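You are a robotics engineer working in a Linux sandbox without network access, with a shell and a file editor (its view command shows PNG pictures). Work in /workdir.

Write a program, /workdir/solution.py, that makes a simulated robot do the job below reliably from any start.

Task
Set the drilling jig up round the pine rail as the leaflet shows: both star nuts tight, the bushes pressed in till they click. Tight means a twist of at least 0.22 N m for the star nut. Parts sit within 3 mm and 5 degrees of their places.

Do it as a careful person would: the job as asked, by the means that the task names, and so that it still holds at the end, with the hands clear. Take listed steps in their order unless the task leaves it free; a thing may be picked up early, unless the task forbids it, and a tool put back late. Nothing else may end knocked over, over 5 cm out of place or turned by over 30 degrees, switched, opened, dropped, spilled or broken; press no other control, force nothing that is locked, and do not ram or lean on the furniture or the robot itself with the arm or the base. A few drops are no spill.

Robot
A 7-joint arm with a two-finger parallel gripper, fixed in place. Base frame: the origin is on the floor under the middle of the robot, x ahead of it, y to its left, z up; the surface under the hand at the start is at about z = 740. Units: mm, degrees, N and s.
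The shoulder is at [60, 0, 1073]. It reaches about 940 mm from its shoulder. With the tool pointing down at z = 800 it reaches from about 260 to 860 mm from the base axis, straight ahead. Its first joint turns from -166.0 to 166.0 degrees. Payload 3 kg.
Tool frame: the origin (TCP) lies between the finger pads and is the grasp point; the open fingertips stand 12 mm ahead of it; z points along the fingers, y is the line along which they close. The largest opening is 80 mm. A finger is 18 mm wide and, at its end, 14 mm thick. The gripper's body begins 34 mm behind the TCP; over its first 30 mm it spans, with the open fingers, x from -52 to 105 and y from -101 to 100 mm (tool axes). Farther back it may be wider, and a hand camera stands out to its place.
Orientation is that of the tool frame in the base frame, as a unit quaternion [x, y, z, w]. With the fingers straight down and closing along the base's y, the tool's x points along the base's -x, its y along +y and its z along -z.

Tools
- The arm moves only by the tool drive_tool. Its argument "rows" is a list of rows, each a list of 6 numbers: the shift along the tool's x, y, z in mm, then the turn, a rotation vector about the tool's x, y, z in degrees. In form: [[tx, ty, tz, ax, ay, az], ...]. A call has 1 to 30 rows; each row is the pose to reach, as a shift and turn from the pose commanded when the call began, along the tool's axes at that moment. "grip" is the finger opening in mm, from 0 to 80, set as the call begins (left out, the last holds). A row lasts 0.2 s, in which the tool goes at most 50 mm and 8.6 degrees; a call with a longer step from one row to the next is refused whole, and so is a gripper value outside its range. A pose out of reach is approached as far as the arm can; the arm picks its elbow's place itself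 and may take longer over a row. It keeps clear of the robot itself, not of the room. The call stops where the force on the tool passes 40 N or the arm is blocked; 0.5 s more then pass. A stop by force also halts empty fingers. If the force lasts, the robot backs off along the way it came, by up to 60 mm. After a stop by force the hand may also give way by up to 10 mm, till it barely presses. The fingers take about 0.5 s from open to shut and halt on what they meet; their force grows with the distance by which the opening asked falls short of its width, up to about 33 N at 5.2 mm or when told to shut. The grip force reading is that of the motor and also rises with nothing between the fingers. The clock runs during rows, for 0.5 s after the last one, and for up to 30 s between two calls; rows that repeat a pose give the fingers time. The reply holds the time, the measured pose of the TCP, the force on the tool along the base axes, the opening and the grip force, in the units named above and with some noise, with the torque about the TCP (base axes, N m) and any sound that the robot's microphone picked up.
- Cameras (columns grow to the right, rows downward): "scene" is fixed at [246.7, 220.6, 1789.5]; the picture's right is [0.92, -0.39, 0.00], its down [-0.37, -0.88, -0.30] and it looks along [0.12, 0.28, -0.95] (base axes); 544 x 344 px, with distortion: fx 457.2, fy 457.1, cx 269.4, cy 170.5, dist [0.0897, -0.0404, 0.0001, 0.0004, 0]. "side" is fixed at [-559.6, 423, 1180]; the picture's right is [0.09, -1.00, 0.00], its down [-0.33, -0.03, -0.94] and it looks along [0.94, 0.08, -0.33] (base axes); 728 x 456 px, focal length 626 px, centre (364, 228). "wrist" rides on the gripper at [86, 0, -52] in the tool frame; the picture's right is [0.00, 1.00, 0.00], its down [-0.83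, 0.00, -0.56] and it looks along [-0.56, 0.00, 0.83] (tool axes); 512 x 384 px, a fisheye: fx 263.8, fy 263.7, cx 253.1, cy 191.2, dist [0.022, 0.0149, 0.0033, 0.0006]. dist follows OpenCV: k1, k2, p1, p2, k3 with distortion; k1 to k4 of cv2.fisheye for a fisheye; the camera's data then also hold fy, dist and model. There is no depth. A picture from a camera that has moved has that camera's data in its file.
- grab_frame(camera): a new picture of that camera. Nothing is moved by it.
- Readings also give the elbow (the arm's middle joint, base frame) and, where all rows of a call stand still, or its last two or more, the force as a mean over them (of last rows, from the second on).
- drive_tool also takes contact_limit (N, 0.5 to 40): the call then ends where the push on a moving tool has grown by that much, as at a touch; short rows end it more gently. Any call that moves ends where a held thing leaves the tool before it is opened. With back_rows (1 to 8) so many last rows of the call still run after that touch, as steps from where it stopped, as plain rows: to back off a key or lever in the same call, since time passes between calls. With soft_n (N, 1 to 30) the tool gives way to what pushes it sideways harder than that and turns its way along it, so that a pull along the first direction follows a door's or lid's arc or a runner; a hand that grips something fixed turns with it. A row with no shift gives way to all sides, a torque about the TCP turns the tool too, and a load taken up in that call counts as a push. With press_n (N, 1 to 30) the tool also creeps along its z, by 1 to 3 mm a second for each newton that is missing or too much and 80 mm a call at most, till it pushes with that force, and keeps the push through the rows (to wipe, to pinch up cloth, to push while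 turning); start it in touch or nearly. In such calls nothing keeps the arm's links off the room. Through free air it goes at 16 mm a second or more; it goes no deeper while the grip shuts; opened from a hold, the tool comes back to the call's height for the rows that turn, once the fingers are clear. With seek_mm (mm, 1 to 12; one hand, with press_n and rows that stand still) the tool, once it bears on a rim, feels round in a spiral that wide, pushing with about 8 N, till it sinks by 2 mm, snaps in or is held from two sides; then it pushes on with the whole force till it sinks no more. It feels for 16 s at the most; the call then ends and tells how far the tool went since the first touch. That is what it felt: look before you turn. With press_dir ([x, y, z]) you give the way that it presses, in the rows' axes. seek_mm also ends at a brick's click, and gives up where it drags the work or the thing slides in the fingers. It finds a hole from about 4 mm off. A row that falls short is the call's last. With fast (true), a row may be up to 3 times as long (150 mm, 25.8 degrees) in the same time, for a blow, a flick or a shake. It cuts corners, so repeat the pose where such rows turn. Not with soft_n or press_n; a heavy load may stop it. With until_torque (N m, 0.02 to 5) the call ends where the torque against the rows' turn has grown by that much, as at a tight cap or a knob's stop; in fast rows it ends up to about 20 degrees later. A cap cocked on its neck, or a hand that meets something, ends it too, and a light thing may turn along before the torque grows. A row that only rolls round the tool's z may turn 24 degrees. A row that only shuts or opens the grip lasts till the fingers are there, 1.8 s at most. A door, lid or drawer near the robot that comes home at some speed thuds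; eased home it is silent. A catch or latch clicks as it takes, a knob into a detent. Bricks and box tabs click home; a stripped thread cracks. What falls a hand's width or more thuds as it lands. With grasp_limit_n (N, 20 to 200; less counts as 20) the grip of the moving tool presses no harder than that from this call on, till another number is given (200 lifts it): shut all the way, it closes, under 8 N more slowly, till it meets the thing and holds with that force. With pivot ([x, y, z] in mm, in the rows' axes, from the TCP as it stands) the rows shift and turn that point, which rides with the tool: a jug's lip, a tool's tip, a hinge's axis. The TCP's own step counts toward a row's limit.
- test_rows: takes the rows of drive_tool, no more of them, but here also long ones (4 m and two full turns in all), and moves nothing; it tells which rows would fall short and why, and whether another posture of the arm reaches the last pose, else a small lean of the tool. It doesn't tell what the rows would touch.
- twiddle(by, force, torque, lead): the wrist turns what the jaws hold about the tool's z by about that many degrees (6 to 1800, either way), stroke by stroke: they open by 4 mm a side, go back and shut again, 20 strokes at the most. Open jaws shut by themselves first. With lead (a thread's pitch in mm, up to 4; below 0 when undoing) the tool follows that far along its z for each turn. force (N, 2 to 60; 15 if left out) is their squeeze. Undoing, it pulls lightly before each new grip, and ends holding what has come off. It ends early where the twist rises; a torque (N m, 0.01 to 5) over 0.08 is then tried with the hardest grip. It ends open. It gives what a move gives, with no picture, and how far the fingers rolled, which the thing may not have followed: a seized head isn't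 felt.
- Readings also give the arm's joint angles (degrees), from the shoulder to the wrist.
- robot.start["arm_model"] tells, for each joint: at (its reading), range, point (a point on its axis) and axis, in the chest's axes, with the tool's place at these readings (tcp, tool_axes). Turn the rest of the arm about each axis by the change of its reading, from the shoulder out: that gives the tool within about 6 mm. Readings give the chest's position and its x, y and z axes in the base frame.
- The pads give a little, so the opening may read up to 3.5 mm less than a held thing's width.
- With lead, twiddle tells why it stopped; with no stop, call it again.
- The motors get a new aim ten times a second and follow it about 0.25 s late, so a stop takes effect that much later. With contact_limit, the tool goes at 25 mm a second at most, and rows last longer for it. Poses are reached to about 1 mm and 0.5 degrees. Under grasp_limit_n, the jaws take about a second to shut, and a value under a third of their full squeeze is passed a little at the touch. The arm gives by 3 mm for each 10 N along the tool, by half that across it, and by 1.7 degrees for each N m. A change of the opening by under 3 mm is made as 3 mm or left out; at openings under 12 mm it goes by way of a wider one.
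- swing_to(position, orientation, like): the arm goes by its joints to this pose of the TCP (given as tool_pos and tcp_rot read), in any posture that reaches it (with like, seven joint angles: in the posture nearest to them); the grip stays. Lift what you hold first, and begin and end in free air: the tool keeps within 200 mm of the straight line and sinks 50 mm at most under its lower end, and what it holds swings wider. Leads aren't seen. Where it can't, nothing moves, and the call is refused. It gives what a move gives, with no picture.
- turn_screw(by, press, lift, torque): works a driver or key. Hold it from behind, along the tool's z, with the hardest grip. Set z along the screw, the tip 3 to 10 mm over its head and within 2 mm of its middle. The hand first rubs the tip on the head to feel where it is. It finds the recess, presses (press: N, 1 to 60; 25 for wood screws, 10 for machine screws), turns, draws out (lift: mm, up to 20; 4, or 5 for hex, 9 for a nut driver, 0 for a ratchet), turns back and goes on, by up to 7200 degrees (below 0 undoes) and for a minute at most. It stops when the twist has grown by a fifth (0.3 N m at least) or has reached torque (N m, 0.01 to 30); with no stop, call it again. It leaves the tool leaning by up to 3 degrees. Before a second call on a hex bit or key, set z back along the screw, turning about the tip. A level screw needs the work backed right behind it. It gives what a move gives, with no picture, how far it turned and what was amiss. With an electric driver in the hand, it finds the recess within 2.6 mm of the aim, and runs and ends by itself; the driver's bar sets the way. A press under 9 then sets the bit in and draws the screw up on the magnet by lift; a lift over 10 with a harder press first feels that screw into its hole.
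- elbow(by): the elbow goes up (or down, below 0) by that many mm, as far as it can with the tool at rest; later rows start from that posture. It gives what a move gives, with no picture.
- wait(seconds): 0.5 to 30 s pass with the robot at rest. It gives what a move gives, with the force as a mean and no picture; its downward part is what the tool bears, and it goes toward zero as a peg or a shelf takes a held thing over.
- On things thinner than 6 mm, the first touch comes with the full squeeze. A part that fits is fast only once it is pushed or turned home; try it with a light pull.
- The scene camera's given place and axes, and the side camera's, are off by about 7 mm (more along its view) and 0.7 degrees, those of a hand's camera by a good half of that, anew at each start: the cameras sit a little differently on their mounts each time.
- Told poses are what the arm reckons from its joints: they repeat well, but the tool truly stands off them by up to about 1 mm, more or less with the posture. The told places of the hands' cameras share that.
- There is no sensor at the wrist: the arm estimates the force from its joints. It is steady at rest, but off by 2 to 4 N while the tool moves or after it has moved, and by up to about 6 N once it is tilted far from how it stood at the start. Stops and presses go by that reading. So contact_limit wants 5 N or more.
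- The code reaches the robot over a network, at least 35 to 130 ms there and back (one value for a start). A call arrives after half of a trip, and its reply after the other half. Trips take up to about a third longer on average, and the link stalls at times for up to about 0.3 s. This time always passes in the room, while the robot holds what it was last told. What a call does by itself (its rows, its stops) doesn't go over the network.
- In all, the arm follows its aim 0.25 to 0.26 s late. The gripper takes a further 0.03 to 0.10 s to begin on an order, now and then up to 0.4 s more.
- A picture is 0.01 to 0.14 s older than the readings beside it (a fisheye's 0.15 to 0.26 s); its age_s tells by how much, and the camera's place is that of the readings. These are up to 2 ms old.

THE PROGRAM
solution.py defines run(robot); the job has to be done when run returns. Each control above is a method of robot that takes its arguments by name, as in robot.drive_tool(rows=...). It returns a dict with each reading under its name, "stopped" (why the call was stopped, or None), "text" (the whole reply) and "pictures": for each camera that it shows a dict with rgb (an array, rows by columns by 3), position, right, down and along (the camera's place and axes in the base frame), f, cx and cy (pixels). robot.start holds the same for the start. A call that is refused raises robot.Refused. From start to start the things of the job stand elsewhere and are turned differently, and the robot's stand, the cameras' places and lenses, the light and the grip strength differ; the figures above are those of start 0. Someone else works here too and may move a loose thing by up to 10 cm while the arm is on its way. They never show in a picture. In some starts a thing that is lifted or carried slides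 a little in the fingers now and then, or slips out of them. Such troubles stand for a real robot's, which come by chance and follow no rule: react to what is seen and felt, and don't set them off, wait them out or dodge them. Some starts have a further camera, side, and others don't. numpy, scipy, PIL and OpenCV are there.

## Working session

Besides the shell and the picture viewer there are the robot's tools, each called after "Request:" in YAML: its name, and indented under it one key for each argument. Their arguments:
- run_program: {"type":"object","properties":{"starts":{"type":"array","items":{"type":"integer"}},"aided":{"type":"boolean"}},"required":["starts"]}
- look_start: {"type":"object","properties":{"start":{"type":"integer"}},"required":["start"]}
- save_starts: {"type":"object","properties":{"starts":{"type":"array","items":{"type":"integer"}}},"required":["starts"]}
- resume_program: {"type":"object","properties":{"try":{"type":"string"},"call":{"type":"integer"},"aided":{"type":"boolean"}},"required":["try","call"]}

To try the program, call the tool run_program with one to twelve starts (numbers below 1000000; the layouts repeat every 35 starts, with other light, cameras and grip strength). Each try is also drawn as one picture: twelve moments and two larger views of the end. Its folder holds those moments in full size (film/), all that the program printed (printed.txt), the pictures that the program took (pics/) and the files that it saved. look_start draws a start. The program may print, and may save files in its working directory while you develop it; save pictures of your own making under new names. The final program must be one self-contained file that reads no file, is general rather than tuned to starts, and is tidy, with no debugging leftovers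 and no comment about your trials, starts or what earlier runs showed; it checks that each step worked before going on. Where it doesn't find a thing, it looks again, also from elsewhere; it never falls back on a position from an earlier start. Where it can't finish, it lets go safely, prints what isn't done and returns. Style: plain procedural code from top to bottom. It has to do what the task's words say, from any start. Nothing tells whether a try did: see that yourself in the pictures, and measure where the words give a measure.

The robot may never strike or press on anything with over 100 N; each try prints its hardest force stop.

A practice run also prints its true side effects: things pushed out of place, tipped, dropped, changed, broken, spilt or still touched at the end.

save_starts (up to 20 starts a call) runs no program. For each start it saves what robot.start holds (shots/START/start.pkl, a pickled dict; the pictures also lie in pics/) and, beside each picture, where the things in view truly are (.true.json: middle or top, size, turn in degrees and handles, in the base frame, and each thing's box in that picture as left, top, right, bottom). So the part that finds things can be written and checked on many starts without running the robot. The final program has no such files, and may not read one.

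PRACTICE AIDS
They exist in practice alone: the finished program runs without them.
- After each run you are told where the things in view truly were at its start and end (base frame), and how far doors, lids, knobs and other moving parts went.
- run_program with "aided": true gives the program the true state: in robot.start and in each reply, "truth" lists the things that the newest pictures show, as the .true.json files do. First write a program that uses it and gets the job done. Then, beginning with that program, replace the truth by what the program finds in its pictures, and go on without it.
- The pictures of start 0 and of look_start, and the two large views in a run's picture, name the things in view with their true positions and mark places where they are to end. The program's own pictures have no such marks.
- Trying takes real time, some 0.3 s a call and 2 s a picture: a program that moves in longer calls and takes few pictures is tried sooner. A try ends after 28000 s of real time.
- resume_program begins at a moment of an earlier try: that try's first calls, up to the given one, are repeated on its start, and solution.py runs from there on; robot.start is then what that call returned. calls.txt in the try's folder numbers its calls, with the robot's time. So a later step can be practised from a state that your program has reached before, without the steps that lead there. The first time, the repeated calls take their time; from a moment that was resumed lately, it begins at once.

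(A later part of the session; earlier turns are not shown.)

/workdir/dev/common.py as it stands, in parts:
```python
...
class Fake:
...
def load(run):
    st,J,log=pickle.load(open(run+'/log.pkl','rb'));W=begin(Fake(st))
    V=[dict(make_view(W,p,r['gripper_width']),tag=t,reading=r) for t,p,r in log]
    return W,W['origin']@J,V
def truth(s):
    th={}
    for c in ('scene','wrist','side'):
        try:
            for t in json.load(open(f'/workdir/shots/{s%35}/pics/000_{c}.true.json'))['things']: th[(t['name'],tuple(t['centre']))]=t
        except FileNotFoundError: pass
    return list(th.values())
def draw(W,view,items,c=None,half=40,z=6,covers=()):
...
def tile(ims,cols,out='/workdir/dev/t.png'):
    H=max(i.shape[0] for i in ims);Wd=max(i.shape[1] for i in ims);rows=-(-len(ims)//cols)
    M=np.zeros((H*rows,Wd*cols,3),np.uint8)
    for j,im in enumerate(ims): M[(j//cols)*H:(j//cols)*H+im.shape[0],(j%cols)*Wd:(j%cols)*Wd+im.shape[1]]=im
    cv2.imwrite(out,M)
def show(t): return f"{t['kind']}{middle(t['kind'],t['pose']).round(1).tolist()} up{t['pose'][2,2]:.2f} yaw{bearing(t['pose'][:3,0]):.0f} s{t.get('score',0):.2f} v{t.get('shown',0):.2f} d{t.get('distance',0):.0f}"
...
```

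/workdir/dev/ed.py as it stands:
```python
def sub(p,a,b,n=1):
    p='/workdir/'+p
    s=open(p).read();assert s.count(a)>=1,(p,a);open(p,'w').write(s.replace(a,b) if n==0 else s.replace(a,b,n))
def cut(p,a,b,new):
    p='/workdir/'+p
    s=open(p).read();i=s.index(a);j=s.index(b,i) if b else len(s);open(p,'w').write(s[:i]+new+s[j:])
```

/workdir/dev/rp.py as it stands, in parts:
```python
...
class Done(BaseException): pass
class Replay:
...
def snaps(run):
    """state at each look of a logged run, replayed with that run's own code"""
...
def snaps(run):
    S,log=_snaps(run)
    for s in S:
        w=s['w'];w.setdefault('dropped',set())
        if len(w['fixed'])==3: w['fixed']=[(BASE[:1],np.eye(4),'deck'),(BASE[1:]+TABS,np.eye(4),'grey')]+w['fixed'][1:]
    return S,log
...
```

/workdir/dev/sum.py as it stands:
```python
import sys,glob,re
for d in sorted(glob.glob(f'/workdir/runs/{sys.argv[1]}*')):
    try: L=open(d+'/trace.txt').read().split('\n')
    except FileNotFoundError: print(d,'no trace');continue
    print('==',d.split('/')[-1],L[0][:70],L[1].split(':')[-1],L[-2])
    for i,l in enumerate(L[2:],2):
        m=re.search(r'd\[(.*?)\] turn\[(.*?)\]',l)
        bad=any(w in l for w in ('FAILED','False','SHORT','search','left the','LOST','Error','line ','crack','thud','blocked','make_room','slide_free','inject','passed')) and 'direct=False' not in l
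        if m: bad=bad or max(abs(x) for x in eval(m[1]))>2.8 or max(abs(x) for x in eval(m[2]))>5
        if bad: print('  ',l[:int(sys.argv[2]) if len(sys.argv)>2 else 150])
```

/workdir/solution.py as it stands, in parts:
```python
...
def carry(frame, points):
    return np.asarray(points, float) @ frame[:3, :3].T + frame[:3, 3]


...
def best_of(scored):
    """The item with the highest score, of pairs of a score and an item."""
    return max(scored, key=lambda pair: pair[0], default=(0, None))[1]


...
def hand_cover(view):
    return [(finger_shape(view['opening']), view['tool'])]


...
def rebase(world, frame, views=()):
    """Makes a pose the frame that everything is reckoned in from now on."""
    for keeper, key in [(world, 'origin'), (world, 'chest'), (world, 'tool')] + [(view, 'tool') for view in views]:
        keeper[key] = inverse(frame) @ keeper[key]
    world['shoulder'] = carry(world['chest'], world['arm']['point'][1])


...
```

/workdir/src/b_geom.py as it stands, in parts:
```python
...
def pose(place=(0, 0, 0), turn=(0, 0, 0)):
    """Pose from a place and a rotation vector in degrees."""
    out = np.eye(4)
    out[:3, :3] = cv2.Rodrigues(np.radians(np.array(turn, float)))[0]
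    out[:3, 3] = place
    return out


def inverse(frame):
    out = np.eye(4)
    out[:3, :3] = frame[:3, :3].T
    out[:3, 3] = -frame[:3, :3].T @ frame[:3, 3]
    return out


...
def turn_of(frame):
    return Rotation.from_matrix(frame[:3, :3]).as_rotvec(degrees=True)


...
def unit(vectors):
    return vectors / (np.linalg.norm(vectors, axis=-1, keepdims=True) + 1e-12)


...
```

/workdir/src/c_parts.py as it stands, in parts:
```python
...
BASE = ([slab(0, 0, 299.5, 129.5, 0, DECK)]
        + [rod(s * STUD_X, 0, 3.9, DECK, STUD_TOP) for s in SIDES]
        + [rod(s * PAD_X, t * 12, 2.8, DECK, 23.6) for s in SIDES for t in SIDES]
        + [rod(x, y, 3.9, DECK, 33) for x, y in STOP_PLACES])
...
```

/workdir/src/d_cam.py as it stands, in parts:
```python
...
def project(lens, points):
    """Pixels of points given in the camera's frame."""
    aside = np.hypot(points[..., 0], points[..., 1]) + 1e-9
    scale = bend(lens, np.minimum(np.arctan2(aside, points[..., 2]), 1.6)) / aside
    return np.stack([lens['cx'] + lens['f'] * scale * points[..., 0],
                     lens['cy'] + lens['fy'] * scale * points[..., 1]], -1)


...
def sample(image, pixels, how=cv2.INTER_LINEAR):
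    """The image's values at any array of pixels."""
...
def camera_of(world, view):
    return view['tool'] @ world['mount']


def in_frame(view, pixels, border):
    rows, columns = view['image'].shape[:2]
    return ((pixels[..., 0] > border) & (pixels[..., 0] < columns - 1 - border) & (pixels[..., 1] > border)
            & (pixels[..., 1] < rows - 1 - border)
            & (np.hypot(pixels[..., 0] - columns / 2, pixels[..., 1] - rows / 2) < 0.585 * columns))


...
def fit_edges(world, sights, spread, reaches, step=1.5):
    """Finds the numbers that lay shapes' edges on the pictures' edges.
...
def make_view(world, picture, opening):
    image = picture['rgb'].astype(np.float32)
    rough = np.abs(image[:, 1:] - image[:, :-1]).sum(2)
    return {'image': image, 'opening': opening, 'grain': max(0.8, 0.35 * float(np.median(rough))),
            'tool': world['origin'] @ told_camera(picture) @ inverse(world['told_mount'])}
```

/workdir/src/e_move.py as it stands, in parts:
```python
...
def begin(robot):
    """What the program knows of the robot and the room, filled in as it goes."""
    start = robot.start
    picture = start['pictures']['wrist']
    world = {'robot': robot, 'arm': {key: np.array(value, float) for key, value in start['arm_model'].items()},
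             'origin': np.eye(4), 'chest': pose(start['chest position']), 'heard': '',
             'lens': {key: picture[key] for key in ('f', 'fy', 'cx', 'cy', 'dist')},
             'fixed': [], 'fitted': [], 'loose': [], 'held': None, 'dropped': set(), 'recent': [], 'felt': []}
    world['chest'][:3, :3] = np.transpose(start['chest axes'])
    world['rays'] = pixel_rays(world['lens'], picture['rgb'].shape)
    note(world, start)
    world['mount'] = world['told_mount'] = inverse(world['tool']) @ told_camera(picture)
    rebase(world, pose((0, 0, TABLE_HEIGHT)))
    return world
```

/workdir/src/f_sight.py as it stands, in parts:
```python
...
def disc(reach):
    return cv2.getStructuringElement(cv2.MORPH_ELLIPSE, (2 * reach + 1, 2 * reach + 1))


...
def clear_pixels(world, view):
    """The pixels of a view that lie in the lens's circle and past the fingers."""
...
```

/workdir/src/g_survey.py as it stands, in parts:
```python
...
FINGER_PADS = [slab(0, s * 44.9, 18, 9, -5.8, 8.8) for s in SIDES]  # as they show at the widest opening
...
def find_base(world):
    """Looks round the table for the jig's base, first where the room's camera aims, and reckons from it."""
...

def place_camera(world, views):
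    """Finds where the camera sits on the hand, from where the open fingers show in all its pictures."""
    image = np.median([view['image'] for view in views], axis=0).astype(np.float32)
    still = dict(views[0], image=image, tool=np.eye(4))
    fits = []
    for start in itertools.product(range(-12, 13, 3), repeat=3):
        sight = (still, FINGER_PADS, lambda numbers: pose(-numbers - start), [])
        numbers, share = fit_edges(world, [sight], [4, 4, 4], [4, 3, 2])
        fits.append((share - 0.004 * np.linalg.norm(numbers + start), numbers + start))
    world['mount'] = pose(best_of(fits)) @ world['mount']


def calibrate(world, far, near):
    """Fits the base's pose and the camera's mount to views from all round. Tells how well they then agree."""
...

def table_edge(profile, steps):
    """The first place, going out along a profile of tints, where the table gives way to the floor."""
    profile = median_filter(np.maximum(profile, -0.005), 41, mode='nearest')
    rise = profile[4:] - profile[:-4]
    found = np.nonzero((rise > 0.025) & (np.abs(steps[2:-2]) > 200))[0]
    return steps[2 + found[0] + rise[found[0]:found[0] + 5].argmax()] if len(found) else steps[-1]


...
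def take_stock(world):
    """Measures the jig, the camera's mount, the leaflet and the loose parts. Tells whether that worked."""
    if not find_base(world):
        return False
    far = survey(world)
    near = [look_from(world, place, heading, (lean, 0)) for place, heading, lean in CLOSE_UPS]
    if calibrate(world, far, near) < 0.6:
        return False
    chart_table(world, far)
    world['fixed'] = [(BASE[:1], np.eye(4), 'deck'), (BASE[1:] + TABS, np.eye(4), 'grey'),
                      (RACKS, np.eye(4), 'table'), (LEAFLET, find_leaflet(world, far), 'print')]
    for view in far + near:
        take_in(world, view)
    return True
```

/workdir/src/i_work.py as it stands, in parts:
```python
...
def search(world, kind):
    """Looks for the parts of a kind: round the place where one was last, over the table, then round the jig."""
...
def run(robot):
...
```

View /workdir/dev/t.png

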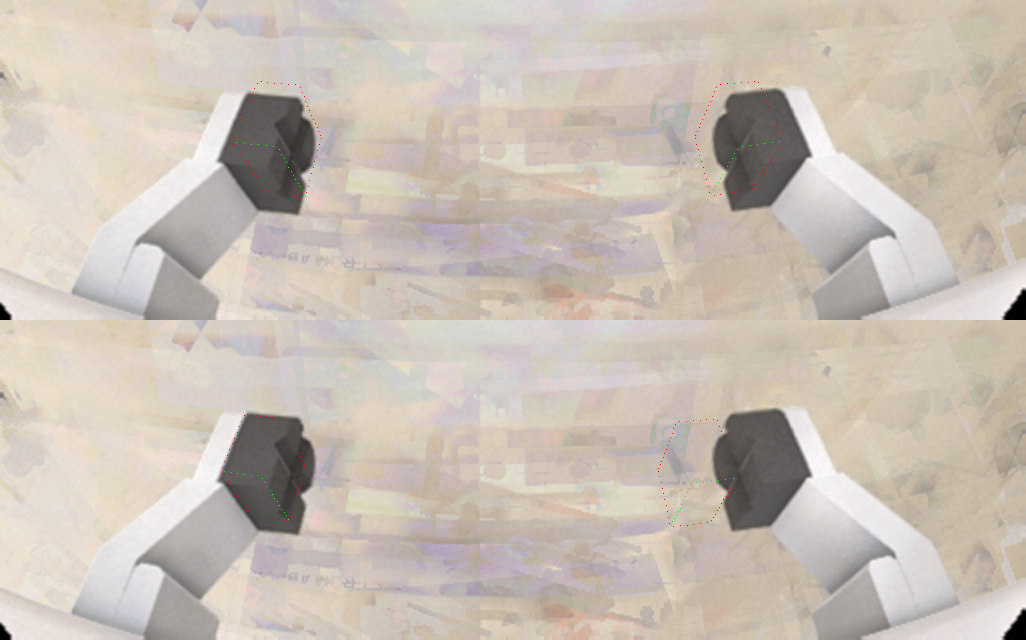

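```bash
cd /workdir && cat > dev/q15.py <<'EOF'
exec(open('/workdir/dev/rp.py').read())
np.set_printoptions(suppress=True,linewidth=200,precision=1)
from multiprocessing import Pool
def one(run):
    start,log=pickle.load(open(run+'/replay.pkl','rb'))
    W=begin(Fake(start));V=[]
    for n,k,r in log[:45]:
        if 'gripper_width' in r: W['opening']=r['gripper_width']
        if n=='grab_frame' and W['opening']>78: V.append(make_view(W,r['pictures']['wrist'],80))
    V=V[1:12];del log
    import re
    m=re.search(r'share (\S+) mount (\[.*?\]) z0 (\S+)',open(run+'/trace.txt').read())
    image=np.median([v['image'] for v in V],axis=0).astype(np.float32);out=f"{run[5:]:12} {m[1]} {np.array(eval(m[2]))-W['mount'][:3,3]} z{m[3]} g{V[0]['grain']:.1f} b{np.median(image):.0f}"
    for g in (0.06,0.1):
        still=dict(V[0],image=image,tool=np.eye(4),grain=g*np.median(image));fits=[]
        for start in itertools.product(range(-12,13,3),repeat=3):
            n,sh=fit_edges(W,[(still,FINGER_PADS,lambda numbers: pose(-numbers-start),[])],[4,4,4],[4,3,2]);fits.append((sh,n+start))
        fits.sort(key=lambda f:-f[0]);b=fits[0];c=next(f for f in fits if np.linalg.norm(f[1]-b[1])>2.5)
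        out+=f" | {b[0]:.2f} {b[1]} next {c[0]:.2f} {np.linalg.norm(c[1]-b[1]):.0f}"
    return out
runs=[r for r in sorted(glob.glob('runs/02[2456]_start*')) if os.path.exists(r+'/replay.pkl')]
with Pool(4) as p:
    for o in p.map(one,runs): print(o)
EOF
nproc; free -g | head -2; time python3 dev/q15.py
```

```text
2
               total        used        free      shared  buff/cache   available
Mem:               3           0           3           0           0           3
022_start10  0.93 [-0.1  4.9  6.9] z739.6 g1.4 b128 | 0.74 [0.  5.1 6.6] next 0.39 5 | 0.74 [0.  5.1 6.6] next 0.35 5
022_start11  0.93 [0.2 3.2 0. ] z739.9 g1.0 b111 | 0.76 [-0.1  3.5 -0.6] next 0.48 5 | 0.75 [-0.2  3.5 -0.6] next 0.41 3
022_start21  0.93 [-2.7  0.5 -4.3] z740.1 g1.0 b124 | 0.74 [-2.6  0.5 -4.5] next 0.40 3 | 0.74 [-2.6  0.5 -4.4] next 0.41 3
022_start3   0.94 [-2.5 -1.6 -6.2] z739.9 g1.0 b106 | 0.77 [-2.1 -1.6 -6.3] next 0.43 5 | 0.74 [-2.1 -1.5 -6.4] next 0.41 5
022_start5   0.91 [-6.   1.8  8.5] z740.8 g1.4 b130 | 0.74 [-6.5  1.8  8.4] next 0.40 3 | 0.72 [-6.6  1.8  8.4] next 0.39 3
022_start6   0.92 [-0.9 -3.9  1.5] z740.1 g1.0 b94 | 0.70 [-0.5 -3.3  1.8] next 0.45 5 | 0.70 [-0.5 -3.3  1.8] next 0.42 3
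022_start7   0.94 [ 3.   2.  -5.7] z741.4 g0.8 b93 | 0.76 [ 3.3  2.4 -5.6] next 0.47 5 | 0.76 [ 3.3  2.4 -5.6] next 0.42 5
022_start9   0.93 [-3.5 -2.6 -0.7] z740.0 g1.4 b119 | 0.68 [-3.4 -1.7 -1. ] next 0.42 5 | 0.65 [-3.4 -1.7 -1.1] next 0.39 5
024_start12  0.97 [  1.   -1.9 -11.1] z741.1 g1.0 b130 | 0.73 [ 1.  -2.7 -9.7] next 0.51 6 | 0.73 [ 1.  -2.6 -9.6] next 0.45 6
024_start13  0.95 [ 0.9 -3.1  1.7] z740.3 g2.1 b112 | 0.71 [ 1.  -3.5  1.8] next 0.45 5 | 0.71 [ 1.  -3.5  1.8] next 0.44 5
024_start16  0.98 [0.8 0.9 1.7] z740.8 g1.4 b97 | 0.76 [0.9 0.2 1.4] next 0.43 5 | 0.74 [0.9 0.2 1.4] next 0.42 5
024_start17  0.96 [ 0.   4.4 -4. ] z740.3 g1.4 b102 | 0.76 [ 0.1  4.2 -4.4] next 0.38 5 | 0.76 [ 0.1  4.2 -4.4] next 0.35 5
024_start18  0.98 [-3.8 -0.6  0.5] z740.0 g1.0 b117 | 0.70 [-3.6 -0.1  1. ] next 0.41 5 | 0.69 [-3.6 -0.1  1. ] next 0.35 5
024_start19  0.97 [-1.5 -1.2 -0.4] z741.0 g1.0 b100 | 0.74 [-1.6 -1.1 -0.4] next 0.37 5 | 0.73 [-1.7 -1.1 -0.2] next 0.39 3
024_start20  0.99 [ 2.2 -0.3 -0.5] z739.6 g0.8 b98 | 0.73 [ 2.3 -0.2 -0.4] next 0.48 5 | 0.70 [ 2.3 -0.2 -0.5] next 0.47 5
024_start3   0.98 [-2.5 -1.6 -6.4] z740.1 g1.0 b106 | 0.77 [-2.1 -1.6 -6.3] next 0.43 5 | 0.75 [-2.1 -1.6 -6.4] next 0.40 5
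025_start22  0.96 [1.3 3.3 0.2] z740.9 g0.8 b92 | 0.75 [1.3 4.4 0.1] next 0.46 5 | 0.75 [ 1.4  4.4 -0. ] next 0.42 5
025_start23  0.90 [ 0.7 -1.  -6.1] z741.1 g2.1 b127 | 0.77 [ 0.5 -0.9 -6.2] next 0.42 5 | 0.76 [ 0.5 -0.9 -6.3] next 0.36 5
025_start25  0.98 [ 2.6 -0.   3.2] z740.6 g0.8 b104 | 0.76 [ 2.3 -0.4  2.9] next 0.46 5 | 0.75 [ 2.3 -0.4  2.9] next 0.45 5
025_start28  0.95 [-1.8  1.7  0.2] z742.9 g0.8 b118 | 0.70 [-1.8  2.3  1.9] next 0.40 5 | 0.68 [-1.8  2.3  1.9] next 0.40 3
026_start22  0.96 [ 1.1  3.9 -0.1] z740.9 g0.8 b92 | 0.75 [1.3 4.4 0.2] next 0.45 5 | 0.74 [1.3 4.4 0.1] next 0.45 5
026_start23  0.90 [ 0.2 -1.6 -6.6] z741.1 g2.1 b127 | 0.77 [ 0.5 -0.9 -6.2] next 0.39 5 | 0.76 [ 0.5 -0.9 -6.3] next 0.35 5
026_start25  0.98 [2.6 0.3 3.2] z740.6 g0.8 b104 | 0.74 [ 2.3 -0.4  2.9] next 0.47 5 | 0.74 [ 2.3 -0.4  2.9] next 0.44 5
026_start34  0.59 [ 6.5  5.6 -0.7] z751.3 g1.0 b116 | 0.72 [-4.6 -1.4  6.2] next 0.40 3 | 0.72 [-4.6 -1.4  6.2] next 0.40 3
real	1m40.950s
user	3m10.633s
sys	0m1.873s
```

```bash
cd /workdir && cat > /tmp/e.py <<'EOF'
exec(open('/workdir/dev/ed.py').read())
sub('src/g_survey.py',"still = dict(views[0], image=image, tool=np.eye(4))","still = dict(views[0], image=image, tool=np.eye(4), grain=0.08 * np.median(image))")
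sub('src/g_survey.py',"    if not find_base(world):\n        return False\n    far","    world['mount'] = world['told_mount']\n    if not find_base(world):\n        return False\n    far")
sub('src/g_survey.py',"calibrate(world, far, near) < 0.6","calibrate(world, far, near) < 0.75")
EOF
python3 /tmp/e.py; cat > dev/q16.py <<'EOF'
exec(open('/workdir/dev/rp.py').read())
np.set_printoptions(suppress=True,linewidth=200,precision=2)
def prep(run):
    S,log=snaps(run)
    L=[s for s in S if s['fn'][0]=='look_from'][:11];return L[-1]['w'],[s['view'] for s in L]
if __name__=='__main__':
  ims=[]
  for run in sys.argv[1:]:
    W,V=prep(run);f0=fit_edges
    def fe(w,s,sp,*a):
        n,sh=f0(w,s,sp,*a)
        if len(sp)>3: print('  ',n,round(sh,2))
        return n,sh
    fit_edges=fe;sh=calibrate(W,V[:6],V[6:]);fit_edges=f0
    print(run,sh,(inverse(W['told_mount'])@W['mount'])[:3,3],turn_of(inverse(W['told_mount'])@W['mount']),inverse(W['origin'])[:3,3])
    ims=[draw(W,v,[(BASE,np.eye(4)),(FINGER_PADS,v['tool'])],z=2,covers=[]) for v in V[7:9]]
  tile(ims,1)
EOF
python3 dev/q16.py runs/026_start34 runs/025_start28; grep -E "insert|seated" runs/025_start28/trace.txt | head -20 | cut -c1-110
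```

```text
   [ 0.   -0.    0.   -0.   -0.    0.02  5.78  2.04  0.04 -0.46] 0.95
   [ 0.09 -0.12 -0.11 -0.31  0.07  0.25 -0.99  2.05  0.21 -0.09] 1.02
   [ 0.02 -0.29  0.28 -0.01  0.01  0.01 -0.23  0.17 -0.15  0.  ] 0.99
runs/026_start34 0.9905981327307967 [-1.29 -0.1   7.93] [-0.32  0.07  0.27] [ 581.86 -144.85  740.1 ]
   [ 0.   -0.   -0.   -0.   -0.   -0.01  0.44  3.87  0.27  0.84] 1.0
   [ 0.04 -0.02 -0.1  -0.43 -0.1  -0.08  0.81  2.55  1.03  0.  ] 1.02
   [-0.56  1.11 -1.41  0.04  0.14 -0.21  0.01  0.12  1.69  0.27] 0.95
runs/025_start28 0.9501048904734394 [1.76 1.53 1.1 ] [-0.39  0.03 -0.3 ] [582.7  -96.42 742.99]
[39 84s] insert: True off [0.2, 0.2, 4.8, -359.8, 0.3, -0.2]
[43 89s] seated: pad True [-0.0, 0.1, 0.4] tilt 0.5
[78 135s] insert: True off [0.1, -0.8, 3.9, -359.8, 0.2, 0.2]
[82 141s] seated: pad True [-0.1, -0.6, 0.1] tilt 0.5
[93 161s] insert: True off [0.2, 0.2, 0.6, 0.2, -0.2, -0.2]
[97 166s] seated: stop True [0.4, -0.2, 0.5] tilt 1.1
[109 187s] insert: True off [0.2, -0.4, 0.4, -359.9, 0.1, 0.1]
[113 192s] seated: stop True [0.3, -0.4, 0.8] tilt 1.1
[125 217s] insert: True off [-0.5, 0.1, 0.9, -0.0, 0.2, -0.3]
[129 222s] seated: stop True [-0.6, -0.4, 0.3] tilt 0.4
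[179 329s] insert: True off [-0.1, 0.9, 1.0, -0.0, -0.1, 0.1]
[183 334s] seated: sleeve True [-0.3, 0.2, 0.7] tilt 0.2
[255 488s] insert: True off [-0.0, -1.1, 0.2, -0.1, 0.8, -0.3]
[259 493s] seated: sleeve True [-0.3, -0.0, -1.1] tilt 0.6
[271 517s] insert: True off [-0.0, 0.8, 0.1, 0.1, 0.1, -0.0]
[275 522s] seated: rail True [0.1, 0.5, -0.2] tilt 0.2
[286 540s] insert: True off [0.0, 0.1, 0.7, -0.1, 0.2, -0.2]
[290 545s] seated: plate True [0.3, 0.2, 0.1] tilt 0.3
[301 563s] insert: True off [-0.2, 0.9, -0.2, -0.0, 0.3, 0.1]
[325 748s] seated: nut True [-0.2, -0.1, -0.1] tilt 0.1
```

View /workdir/dev/t.png

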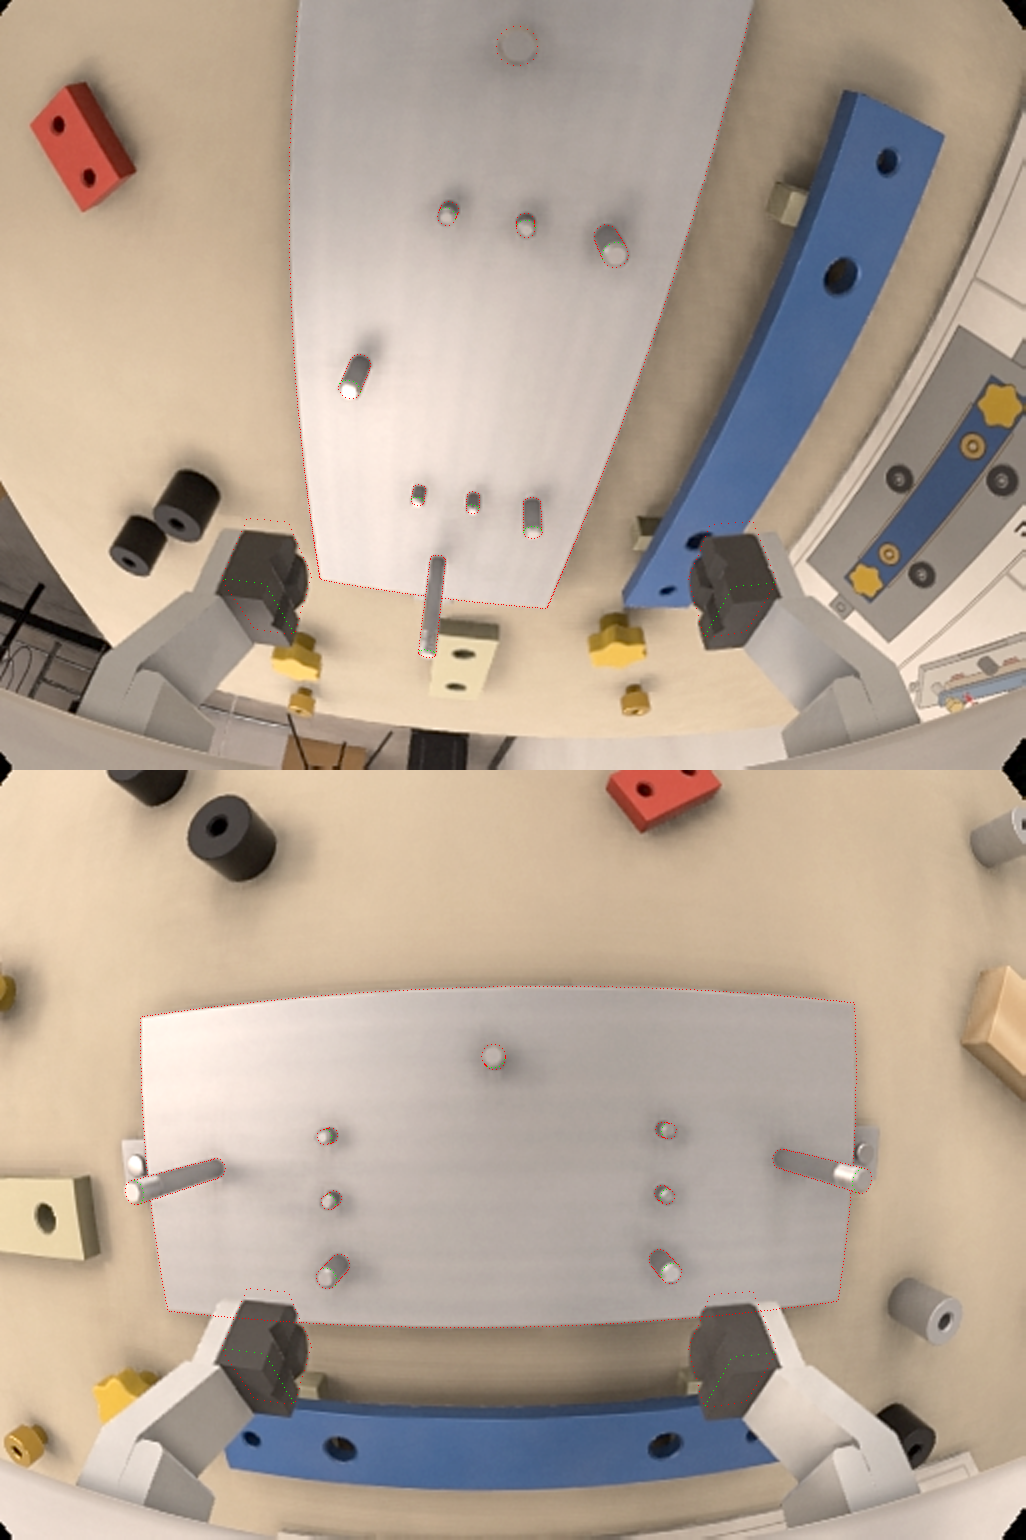

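```bash
cd /workdir && cp src/g_survey.py /tmp/g_old.py && cat > /tmp/e.py <<'EOF'
exec(open('/workdir/dev/ed.py').read())
cut('src/g_survey.py','def place_camera(','def table_edge(','''def place_camera(world, fingers):
    """Finds where the camera sits on the hand, from where the open fingers show."""
    fits = []
    for start in itertools.product(range(-15, 16, 3), repeat=3):
        sight = (fingers, FINGER_PADS, lambda numbers: pose(-numbers - start), [])
        numbers, share = fit_edges(world, [sight], [4, 4, 4], [4, 3, 2])
        fits.append((share, numbers + start))
    world['mount'] = pose(best_of(fits)) @ world['mount']


def calibrate(world, far, near):
    """Fits the base's pose and the camera's mount to views from all round. Tells how well they then agree."""
    image = np.median([view['image'] for view in far + near], axis=0).astype(np.float32)
    fingers = dict(far[0], image=image, tool=np.eye(4), grain=0.08 * np.median(image))
    place_camera(world, fingers)

    def remount(numbers):
        return inverse(pose(numbers[:3], numbers[3:6]))

    def base_from(tool):
        return lambda numbers: tool @ remount(numbers) @ inverse(tool) @ pose(numbers[6:9], (0, 0, numbers[9]))
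    for views, shape, play, reaches in ((far, BASE[:1], (0.01, 0.01), [14, 10, 7, 5, 3]),
                                        (far + near, BASE[:1], (0.1, 0.5), [12, 8, 5, 3, 2]),
                                        (near, BASE, (3, 0.5), [3, 3, 2, 2, 2, 2])):
        sights = [(view, shape, base_from(view['tool']), hand_cover(view)) for view in views]
        sights += [(fingers, FINGER_PADS, remount, [])] * 8 * (shape is BASE)
        spread = np.r_[np.repeat(play, 3), 8, 8, 3, 2]
        numbers, _ = fit_edges(world, sights, spread, reaches, 2 if shape is BASE else 4)
        world['mount'] = inverse(remount(numbers)) @ world['mount']
        rebase(world, pose(numbers[6:9], (0, 0, numbers[9])), far + near)
    return fit_edges(world, [(view, BASE, lambda _: np.eye(4), hand_cover(view)) for view in near], [1], [2])[1]


''')
EOF
python3 /tmp/e.py; cat > dev/q17.py <<'EOF'
exec(open('/workdir/dev/rp.py').read())
np.set_printoptions(suppress=True,linewidth=200,precision=1)
from multiprocessing import Pool
import re
def prep(run):
    f=run+'/cal_in.pkl'
    if not os.path.exists(f):
        start,log=pickle.load(open(run+'/replay.pkl','rb'));log=log[:60]
        G={'print':lambda *a:None};exec(open(run+'/solution.py').read(),G);box=[]
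        def cal(w,far,near): box.append(({k:x for k,x in w.items() if k not in('robot','reading','rays')},[{k:(v[k].astype(np.uint8) if k=='image' else v[k]) for k in('image','opening','grain','tool')} for v in far+near]));raise Done()
        G['calibrate']=cal
        try: G['_run'](Replay(start,log))
        except Done: pass
        pickle.dump(box[0],open(f,'wb'))
    W,V=pickle.load(open(f,'rb'))
    for v in V: v['image']=v['image'].astype(np.float32)
    return W,V
def one(run):
    W,V=prep(run);sh=calibrate(W,V[:6],V[6:]);s=int(run.split('start')[1])
    z=re.search(r'z0 (\S+)',open(run+'/trace.txt').read())[1]
    c=[t['centre'] for t in truth(s) if t['name']=='drill plate']
    e=carry(W['origin'],c[0])-(0,123,19) if c else np.zeros(3)
    return f"{s:2} {sh:.2f} old z {z} new {inverse(W['origin'])[2,3]:.1f} err {e} turn {turn_of(inverse(W['told_mount'])@W['mount'])}"
runs=list({r.split('start')[1]:r for r in sorted(glob.glob('runs/02[2456]_start*')) if os.path.exists(r+'/replay.pkl')}.values())
with Pool(2) as p:
    for o in p.map(one,runs): print(o)
EOF
time python3 dev/q17.py
```

```text
10 0.99 old z 739.6 new 739.6 err [-0.5  0.1  0.4] turn [-0.3  0.2  0.1]
11 0.97 old z 739.9 new 739.9 err [-0.4  0.6  0.1] turn [-0.4  0.  -0.1]
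21 1.01 old z 740.1 new 740.2 err [-0.7  0.3 -0.2] turn [-0.3 -0.1 -0. ]
 3 1.01 old z 740.1 new 740.1 err [ 0.1  0.  -0.1] turn [-0.1  0.3  0.4]
 5 0.97 old z 740.8 new 740.5 err [ 0.8 -0.1 -0.5] turn [-0.3  0.5 -0.1]
 6 0.97 old z 740.1 new 740.2 err [ 1.   0.3 -0.2] turn [ 0.2  0.3 -0.3]
 7 1.01 old z 741.4 new 741.4 err [-0.2 -0.6 -1.4] turn [-0.   0.2  0.1]
 9 1.00 old z 740.0 new 740.1 err [-0.   0.6 -0.1] turn [-0.2  0.4 -0.2]
12 1.01 old z 741.1 new 740.9 err [-0.9  0.4 -0.9] turn [ 0.4 -0.   0.3]
13 0.99 old z 740.3 new 740.3 err [-1.5 -0.3 -0.3] turn [-0.  -0.1  0.2]
16 1.00 old z 740.8 new 740.8 err [ 0.1  1.1 -0.8] turn [-0.1 -0.3  0.2]
17 0.99 old z 740.3 new 740.3 err [-1.8 -0.2 -0.3] turn [-0.5  0.   0.2]
18 1.00 old z 740.0 new 740.1 err [ 0.3  0.1 -0.1] turn [ 0.2 -0.  -0.4]
19 0.99 old z 741.0 new 741.0 err [ 0.9 -0.3 -1. ] turn [-0.   0.1 -0.2]
20 1.01 old z 739.6 new 739.7 err [-0.6 -0.1  0.3] turn [ 0.1  0.1 -0.1]
22 1.00 old z 740.9 new 740.8 err [-0.6 -0.4 -0.8] turn [-0.3  0.4 -0.2]
23 0.94 old z 741.1 new 741.1 err [ 0.3 -0.4 -1.1] turn [-0.4  0.  -0.5]
25 1.01 old z 740.6 new 740.6 err [ 0.3 -0.1 -0.6] turn [-0.2 -0.2  0.1]
28 0.94 old z 742.9 new 740.8 err [-1.5 -0.6 -0.8] turn [-0.5 -0.1 -0.2]
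34 1.00 old z 751.3 new 740.1 err [ 0.1  0.1 -0.1] turn [-0.3  0.1  0.3]
real	1m32.552s
user	2m39.930s
sys	0m1.223s
```

```bash
cd /workdir && ls dev/*.png pics | head -30; cat > dev/q18.py <<'EOF'
exec(open('/workdir/dev/rp.py').read())
S,log=snaps('runs/026_start25')
W=S[-1]['w'];F=W['fixed'][-1][1]
u,v=np.meshgrid(np.arange(-215,215,.36),np.arange(300,0,-.36));P=carry(F,np.dstack([u,0*u,v]))
best=np.zeros(u.shape);out=np.zeros(u.shape+(3,),np.float32)
for s in S[12:]:
    vw=s['view'];C=camera_of(s['w'],vw);px=project(W['lens'],carry(inverse(C),P[::8,::8]))
    d=C[:3,3]-P[::8,::8];q=(unit(d)@-F[:3,1])/np.sum(d*d,2)*in_frame(vw,px,4)*(sample(clear_pixels(W,vw).astype(np.uint8),px,cv2.INTER_NEAREST)>0)*(not s['w']['held'])
    q=cv2.resize(cv2.erode(q.astype(np.float32),disc(2)),u.shape[::-1],interpolation=cv2.INTER_NEAREST);m=q>best*1.15
    if m.any(): out[m]=sample(vw['image'],project(W['lens'],carry(inverse(C),P[m])),cv2.INTER_CUBIC);best[m]=q[m]
cv2.imwrite('dev/t.png',np.clip(out[:,:,::-1]*255/np.percentile(out,95),0,255))
EOF
python3 dev/q18.py; ls runs | head -12
```

```text
dev/lay.png
dev/m_scene_0.png
dev/m_scene_1.png
dev/m_scene_2.png
dev/m_scene_3.png
dev/m_side_0.png
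dev/m_side_1.png
dev/m_side_2.png
dev/m_side_3.png
dev/m_side_4.png
dev/m_side_5.png
dev/m_side_6.png
dev/m_wrist_0.png
dev/m_wrist_1.png
dev/m_wrist_2.png
dev/m_wrist_3.png
dev/m_wrist_4.png
dev/t.png
dev/t2.png

pics:
002_start1
004_start2
005_start2
006_start2
007_start2
008_start0
008_start16
008_start24
008_start26
008_start32
008_start4
009_start26[ WARN:0@92.778] global loadsave.cpp:1063 imwrite_ Unsupported depth image for selected encoder is fallbacked to CV_8U.
```

View /workdir/dev/t.png

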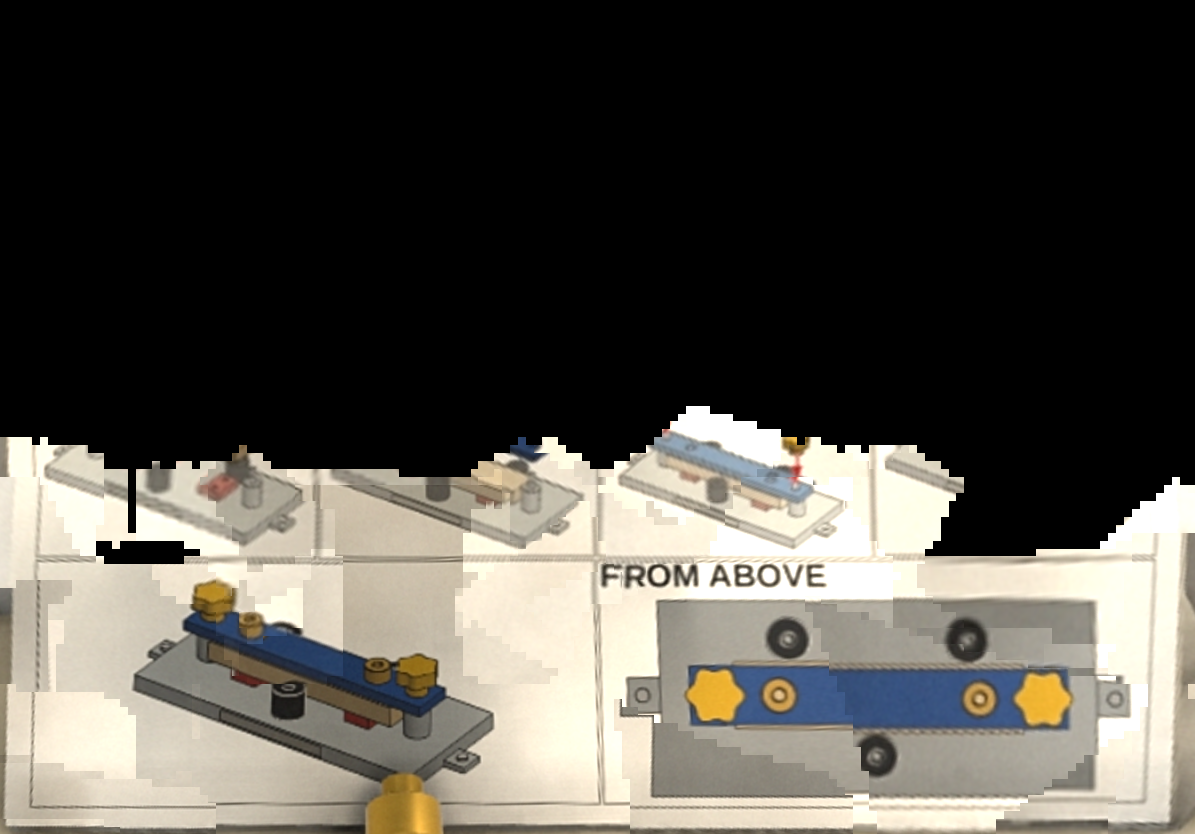

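```bash
cd /workdir && cat > dev/q19.py <<'EOF'
import glob,re,sys,numpy as np,collections
D=collections.defaultdict(list);T=[]
for d in sorted(sum([glob.glob(f'runs/{p}*') for p in sys.argv[1:]],[])):
    try: L=open(d+'/trace.txt').read().split('\n')
    except: continue
    for i,l in enumerate(L):
        m=re.search(r'seated: (\w+) (\w+) (\[.*\]) tilt (\S+)',l)
        if m and m[2]=='True': v=eval(m[3]);D[m[1]].append((np.hypot(*v[:2]),v[2],float(m[4])))
        elif 'seated:' in l: print(d[5:],l[:80],'<-',L[i-1][:60])
        m=re.search(r'tighten: (\w+) (\[.*\])',l)
        if m: T.append(m[1])
for k,v in D.items(): v=np.array(v);print(k,len(v),'xy',np.sort(v[:,0])[-3:].round(1),'z',np.sort(v[:,1])[[0,1,-2,-1]],'tilt',np.sort(v[:,2])[-3:])
print(collections.Counter(T))
EOF
python3 dev/q19.py 022 024 026; python3 dev/sum.py 026 110 | grep -v inject | head -70; grep -h twiddle runs/026_start25/calls.txt | head -3 | cut -c1-300
```

```text
024_start17 [186 327s] seated: sleeve False [-0.6, 1.1, 2.1] tilt 1.2 <- [182 323s] insert: True off [-1.0, 2.6, 0.2, -360.0, -0.2, 0
026_start22 [143 318s] seated: stop False NONE <- [139] inject stop at [-68.0, 11.0, 113.0, 70.0, 0.0, -0.0]
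026_start22 [177 386s] seated: stop False NONE <- [173] inject stop at [69.0, 21.0, 110.0, -268.0, 0.0, 0.0]
026_start22 [343 729s] seated: nut False NONE <- [339] inject nut at [-108.0, -15.0, 130.0, -260.0, 0.0, -0.0
026_start25 [421 1098s] seated: bush False NONE <- [417] inject bush at [59.0, 2.0, 116.0, 18.0, 0.0, 0.0]
026_start25 [423 1100s] seated: bush False [0.1, 0.4, 8.5] tilt 0.1 <- [421 1098s] seated: bush False NONE
pad 38 xy [0.7 0.8 1.1] z [-0.1 -0.   0.8  0.8] tilt [0.7 0.7 0.7]
stop 57 xy [0.7 1.1 1.1] z [-0.2 -0.1  1.4  1.6] tilt [1.1 1.1 1.2]
sleeve 38 xy [0.9 0.9 1. ] z [-1.7 -1.3  1.2  1.6] tilt [0.9 1.  1. ]
rail 19 xy [1.1 1.2 1.5] z [-0.7 -0.6  0.4  0.5] tilt [0.4 0.4 0.5]
plate 19 xy [0.7 0.7 0.7] z [-0.5 -0.4  0.5  0.7] tilt [0.4 0.4 0.4]
nut 38 xy [0.7 0.8 0.8] z [-0.9 -0.8  0.4  1.1] tilt [0.5 0.5 0.6]
bush 76 xy [1.  1.  1.2] z [-1.2 -0.8  2.1  2.1] tilt [0.9 1.  1. ]
Counter({'True': 38})
== 026_start22 [25 39s] calibrate: share 0.96 mount [87.1, 4.0, -53.2] z0 740.9  [-31.0, 260.0] -2 cpu 133
   [42 96s] search: pad[-233.7, 144.2, 6.0] up1.00 yaw-168 s1.01; pad[32.4, -33.8, 22.0] up1.00 yaw75 s1.01
   [85 192s] search: pad[-37.3, 2.7, 27.9] up0.87 yaw90 s0.97
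   [104]   drive_tool stopped in row 3: the held thing left the tool; the commanded pose is now the measured one 
   [104 239s] travel: SHORT of [62.2, -1.7, 51.2, -270.0, -0.9, -0.0] at [-218.8, 64.3, 95.3, -163.2, -0.2, -0.1]
   [106 244s] insert: False LOST
   [112 260s] search: pad[-219.6, 64.5, 6.0] up1.00 yaw-163 s1.01
   [143 318s] seated: stop False NONE
   [149 333s] search: stop[191.4, 191.2, 13.5] up1.00 yaw0 s1.03; stop[-68.5, 10.5, 41.5] up1.00 yaw-0 s1.00; sto
   [177 386s] seated: stop False NONE
   [183 401s] search: stop[-295.6, 233.3, 13.5] up1.00 yaw0 s1.02; stop[95.9, 39.2, 30.5] up0.00 yaw-41 s0.99
   [230 520s] search: stop[223.4, 89.5, 14.5] up0.00 yaw-175 s0.97
   [280]   drive_tool stopped in row 4: the held thing left the tool; the commanded pose is now the measured one 
   [282 620s] pick_up: sleeve[-342.5, 29.6, 16.0] up1.00 yaw0 s0.96 FAILED
   [284 622s] search: sleeve[-340.7, 28.8, 16.0] up1.00 yaw0 s0.97
   [343 729s] seated: nut False NONE
   [349 743s] search: nut[329.1, 36.6, 14.0] up1.00 yaw-7 s0.97; nut[-107.7, -14.8, 71.5] up1.00 yaw-140 s0.97
   [407 997s] search: nut[-198.4, -27.0, 14.0] up-1.00 yaw-2 s0.94
   [428 1041s] measure_hold: True d[-0.4, -0.1, -1.1] turn[0.2, -6.3, -0.2] open 38.9
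   [449 1084s] measure_hold: True d[-0.4, 0.0, 9.4] turn[-0.1, 2.4, 0.0] open 34.5
   [449 1084s] insert: False off [0.1, 1.4, 0.5, 359.8, -2.3, 0.2]
   [500]   drive_tool stopped in row 4: the held thing left the tool; the commanded pose is now the measured one 
   [500 1317s] travel: SHORT of [-69.4, 0.1, 92.1, -180.0, -0.8, 0.0] at [226.0, -66.2, 120.4, -264.1, -0.4, -0.3
   [502 1322s] insert: False LOST
   [504 1323s] search: bush[39.0, 181.9, 11.5] up1.00 yaw0 s0.97; bush[293.1, -71.5, 11.5] up-1.00 yaw0 s0.89
== 026_start23 [25 38s] calibrate: share 0.90 mount [86.4, -2.3, -59.7] z0 741.1  [91.0, 265.0] -2 cpu 131
   [92 175s] search: stop[354.5, 4.7, 13.5] up1.00 yaw0 s0.93; stop[343.3, -134.1, 13.5] up1.00 yaw0 s0.92; stop[
   [141 281s] search: stop[-320.0, 62.5, 14.5] up0.00 yaw-149 s0.93; stop[91.3, 0.1, 30.5] up0.00 yaw-179 s0.89
   [209 428s] search: stop[-142.6, 15.7, 29.5] up1.00 yaw-0 s0.95
   [288 579s] search: plate[61.8, -86.0, 16.1] up0.97 yaw-170 s0.98
   [323 686s] insert: False off [-0.7, 1.9, 25.4, 0.5, -0.3, 0.2]
   [341 726s] measure_hold: True d[-1.1, 0.0, -0.1] turn[-0.0, -5.7, 0.0] open 39.8
   [346 750s] measure_hold: True d[-1.8, 0.0, -0.4] turn[-0.0, -5.4, 0.0] open 39.7
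   [351 773s] insert: False off [-0.5, 0.3, 24.2, 0.7, 4.6, 0.2]
   [379 842s] insert: False off [-3.2, 0.7, 27.2, 0.2, 1.3, -0.2]
   [417 912s] search: nut[273.9, 178.8, 14.0] up1.00 yaw4 s0.95; nut[-96.9, -36.5, 32.6] up0.34 yaw-19 s0.92
   [474 1165s] measure_hold: True d[-2.9, -0.3, 0.1] turn[0.0, 0.6, -0.0] open 35.2
   [485 1190s] search: nut[-63.8, -48.5, 30.0] up1.00 yaw8 s0.94
   [485 1190s] make_room: False
   [491 1207s] slide_free: True [-57.9, -93.5, 113.0, -262.0, -0.0, -0.2]
== 026_start25 [26 41s] calibrate: share 0.98 mount [89.5, 0.6, -50.0] z0 740.6  [22.0, 242.0] -2 cpu 91
   [35]   drive_tool  thud
   [43 97s] search: pad[-252.8, 219.0, 6.0] up1.00 yaw-143 s0.99; pad[58.2, 111.0, 37.1] up0.02 yaw-167 s0.95
   [91 196s] search: pad[81.7, 50.7, 22.0] up1.00 yaw142 s0.97
   [221 436s] search: rail[19.2, 92.5, 32.5] up0.98 yaw-173 s1.01
   [245 483s] search: plate[-0.3, 122.9, 19.0] up1.00 yaw-180 s0.96
   [337]   drive_tool  thud
   [345 964s] search: bush[102.9, -130.6, 11.5] up1.00 yaw0 s0.98; bush[-47.9, 232.5, 13.3] up0.98 yaw-0 s0.84
   [421 1098s] seated: bush False NONE
   [423 1100s] seated: bush False [0.1, 0.4, 8.5] tilt 0.1
== 026_start34 [27 43s] calibrate: share 0.59 mount [92.6, 5.4, -53.7] z0 751.3  False  cpu 12
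   [65 117s] take_stock: False 
273 608.5 s twiddle
274 671.5 s twiddle
275 706.3 s twiddle
```

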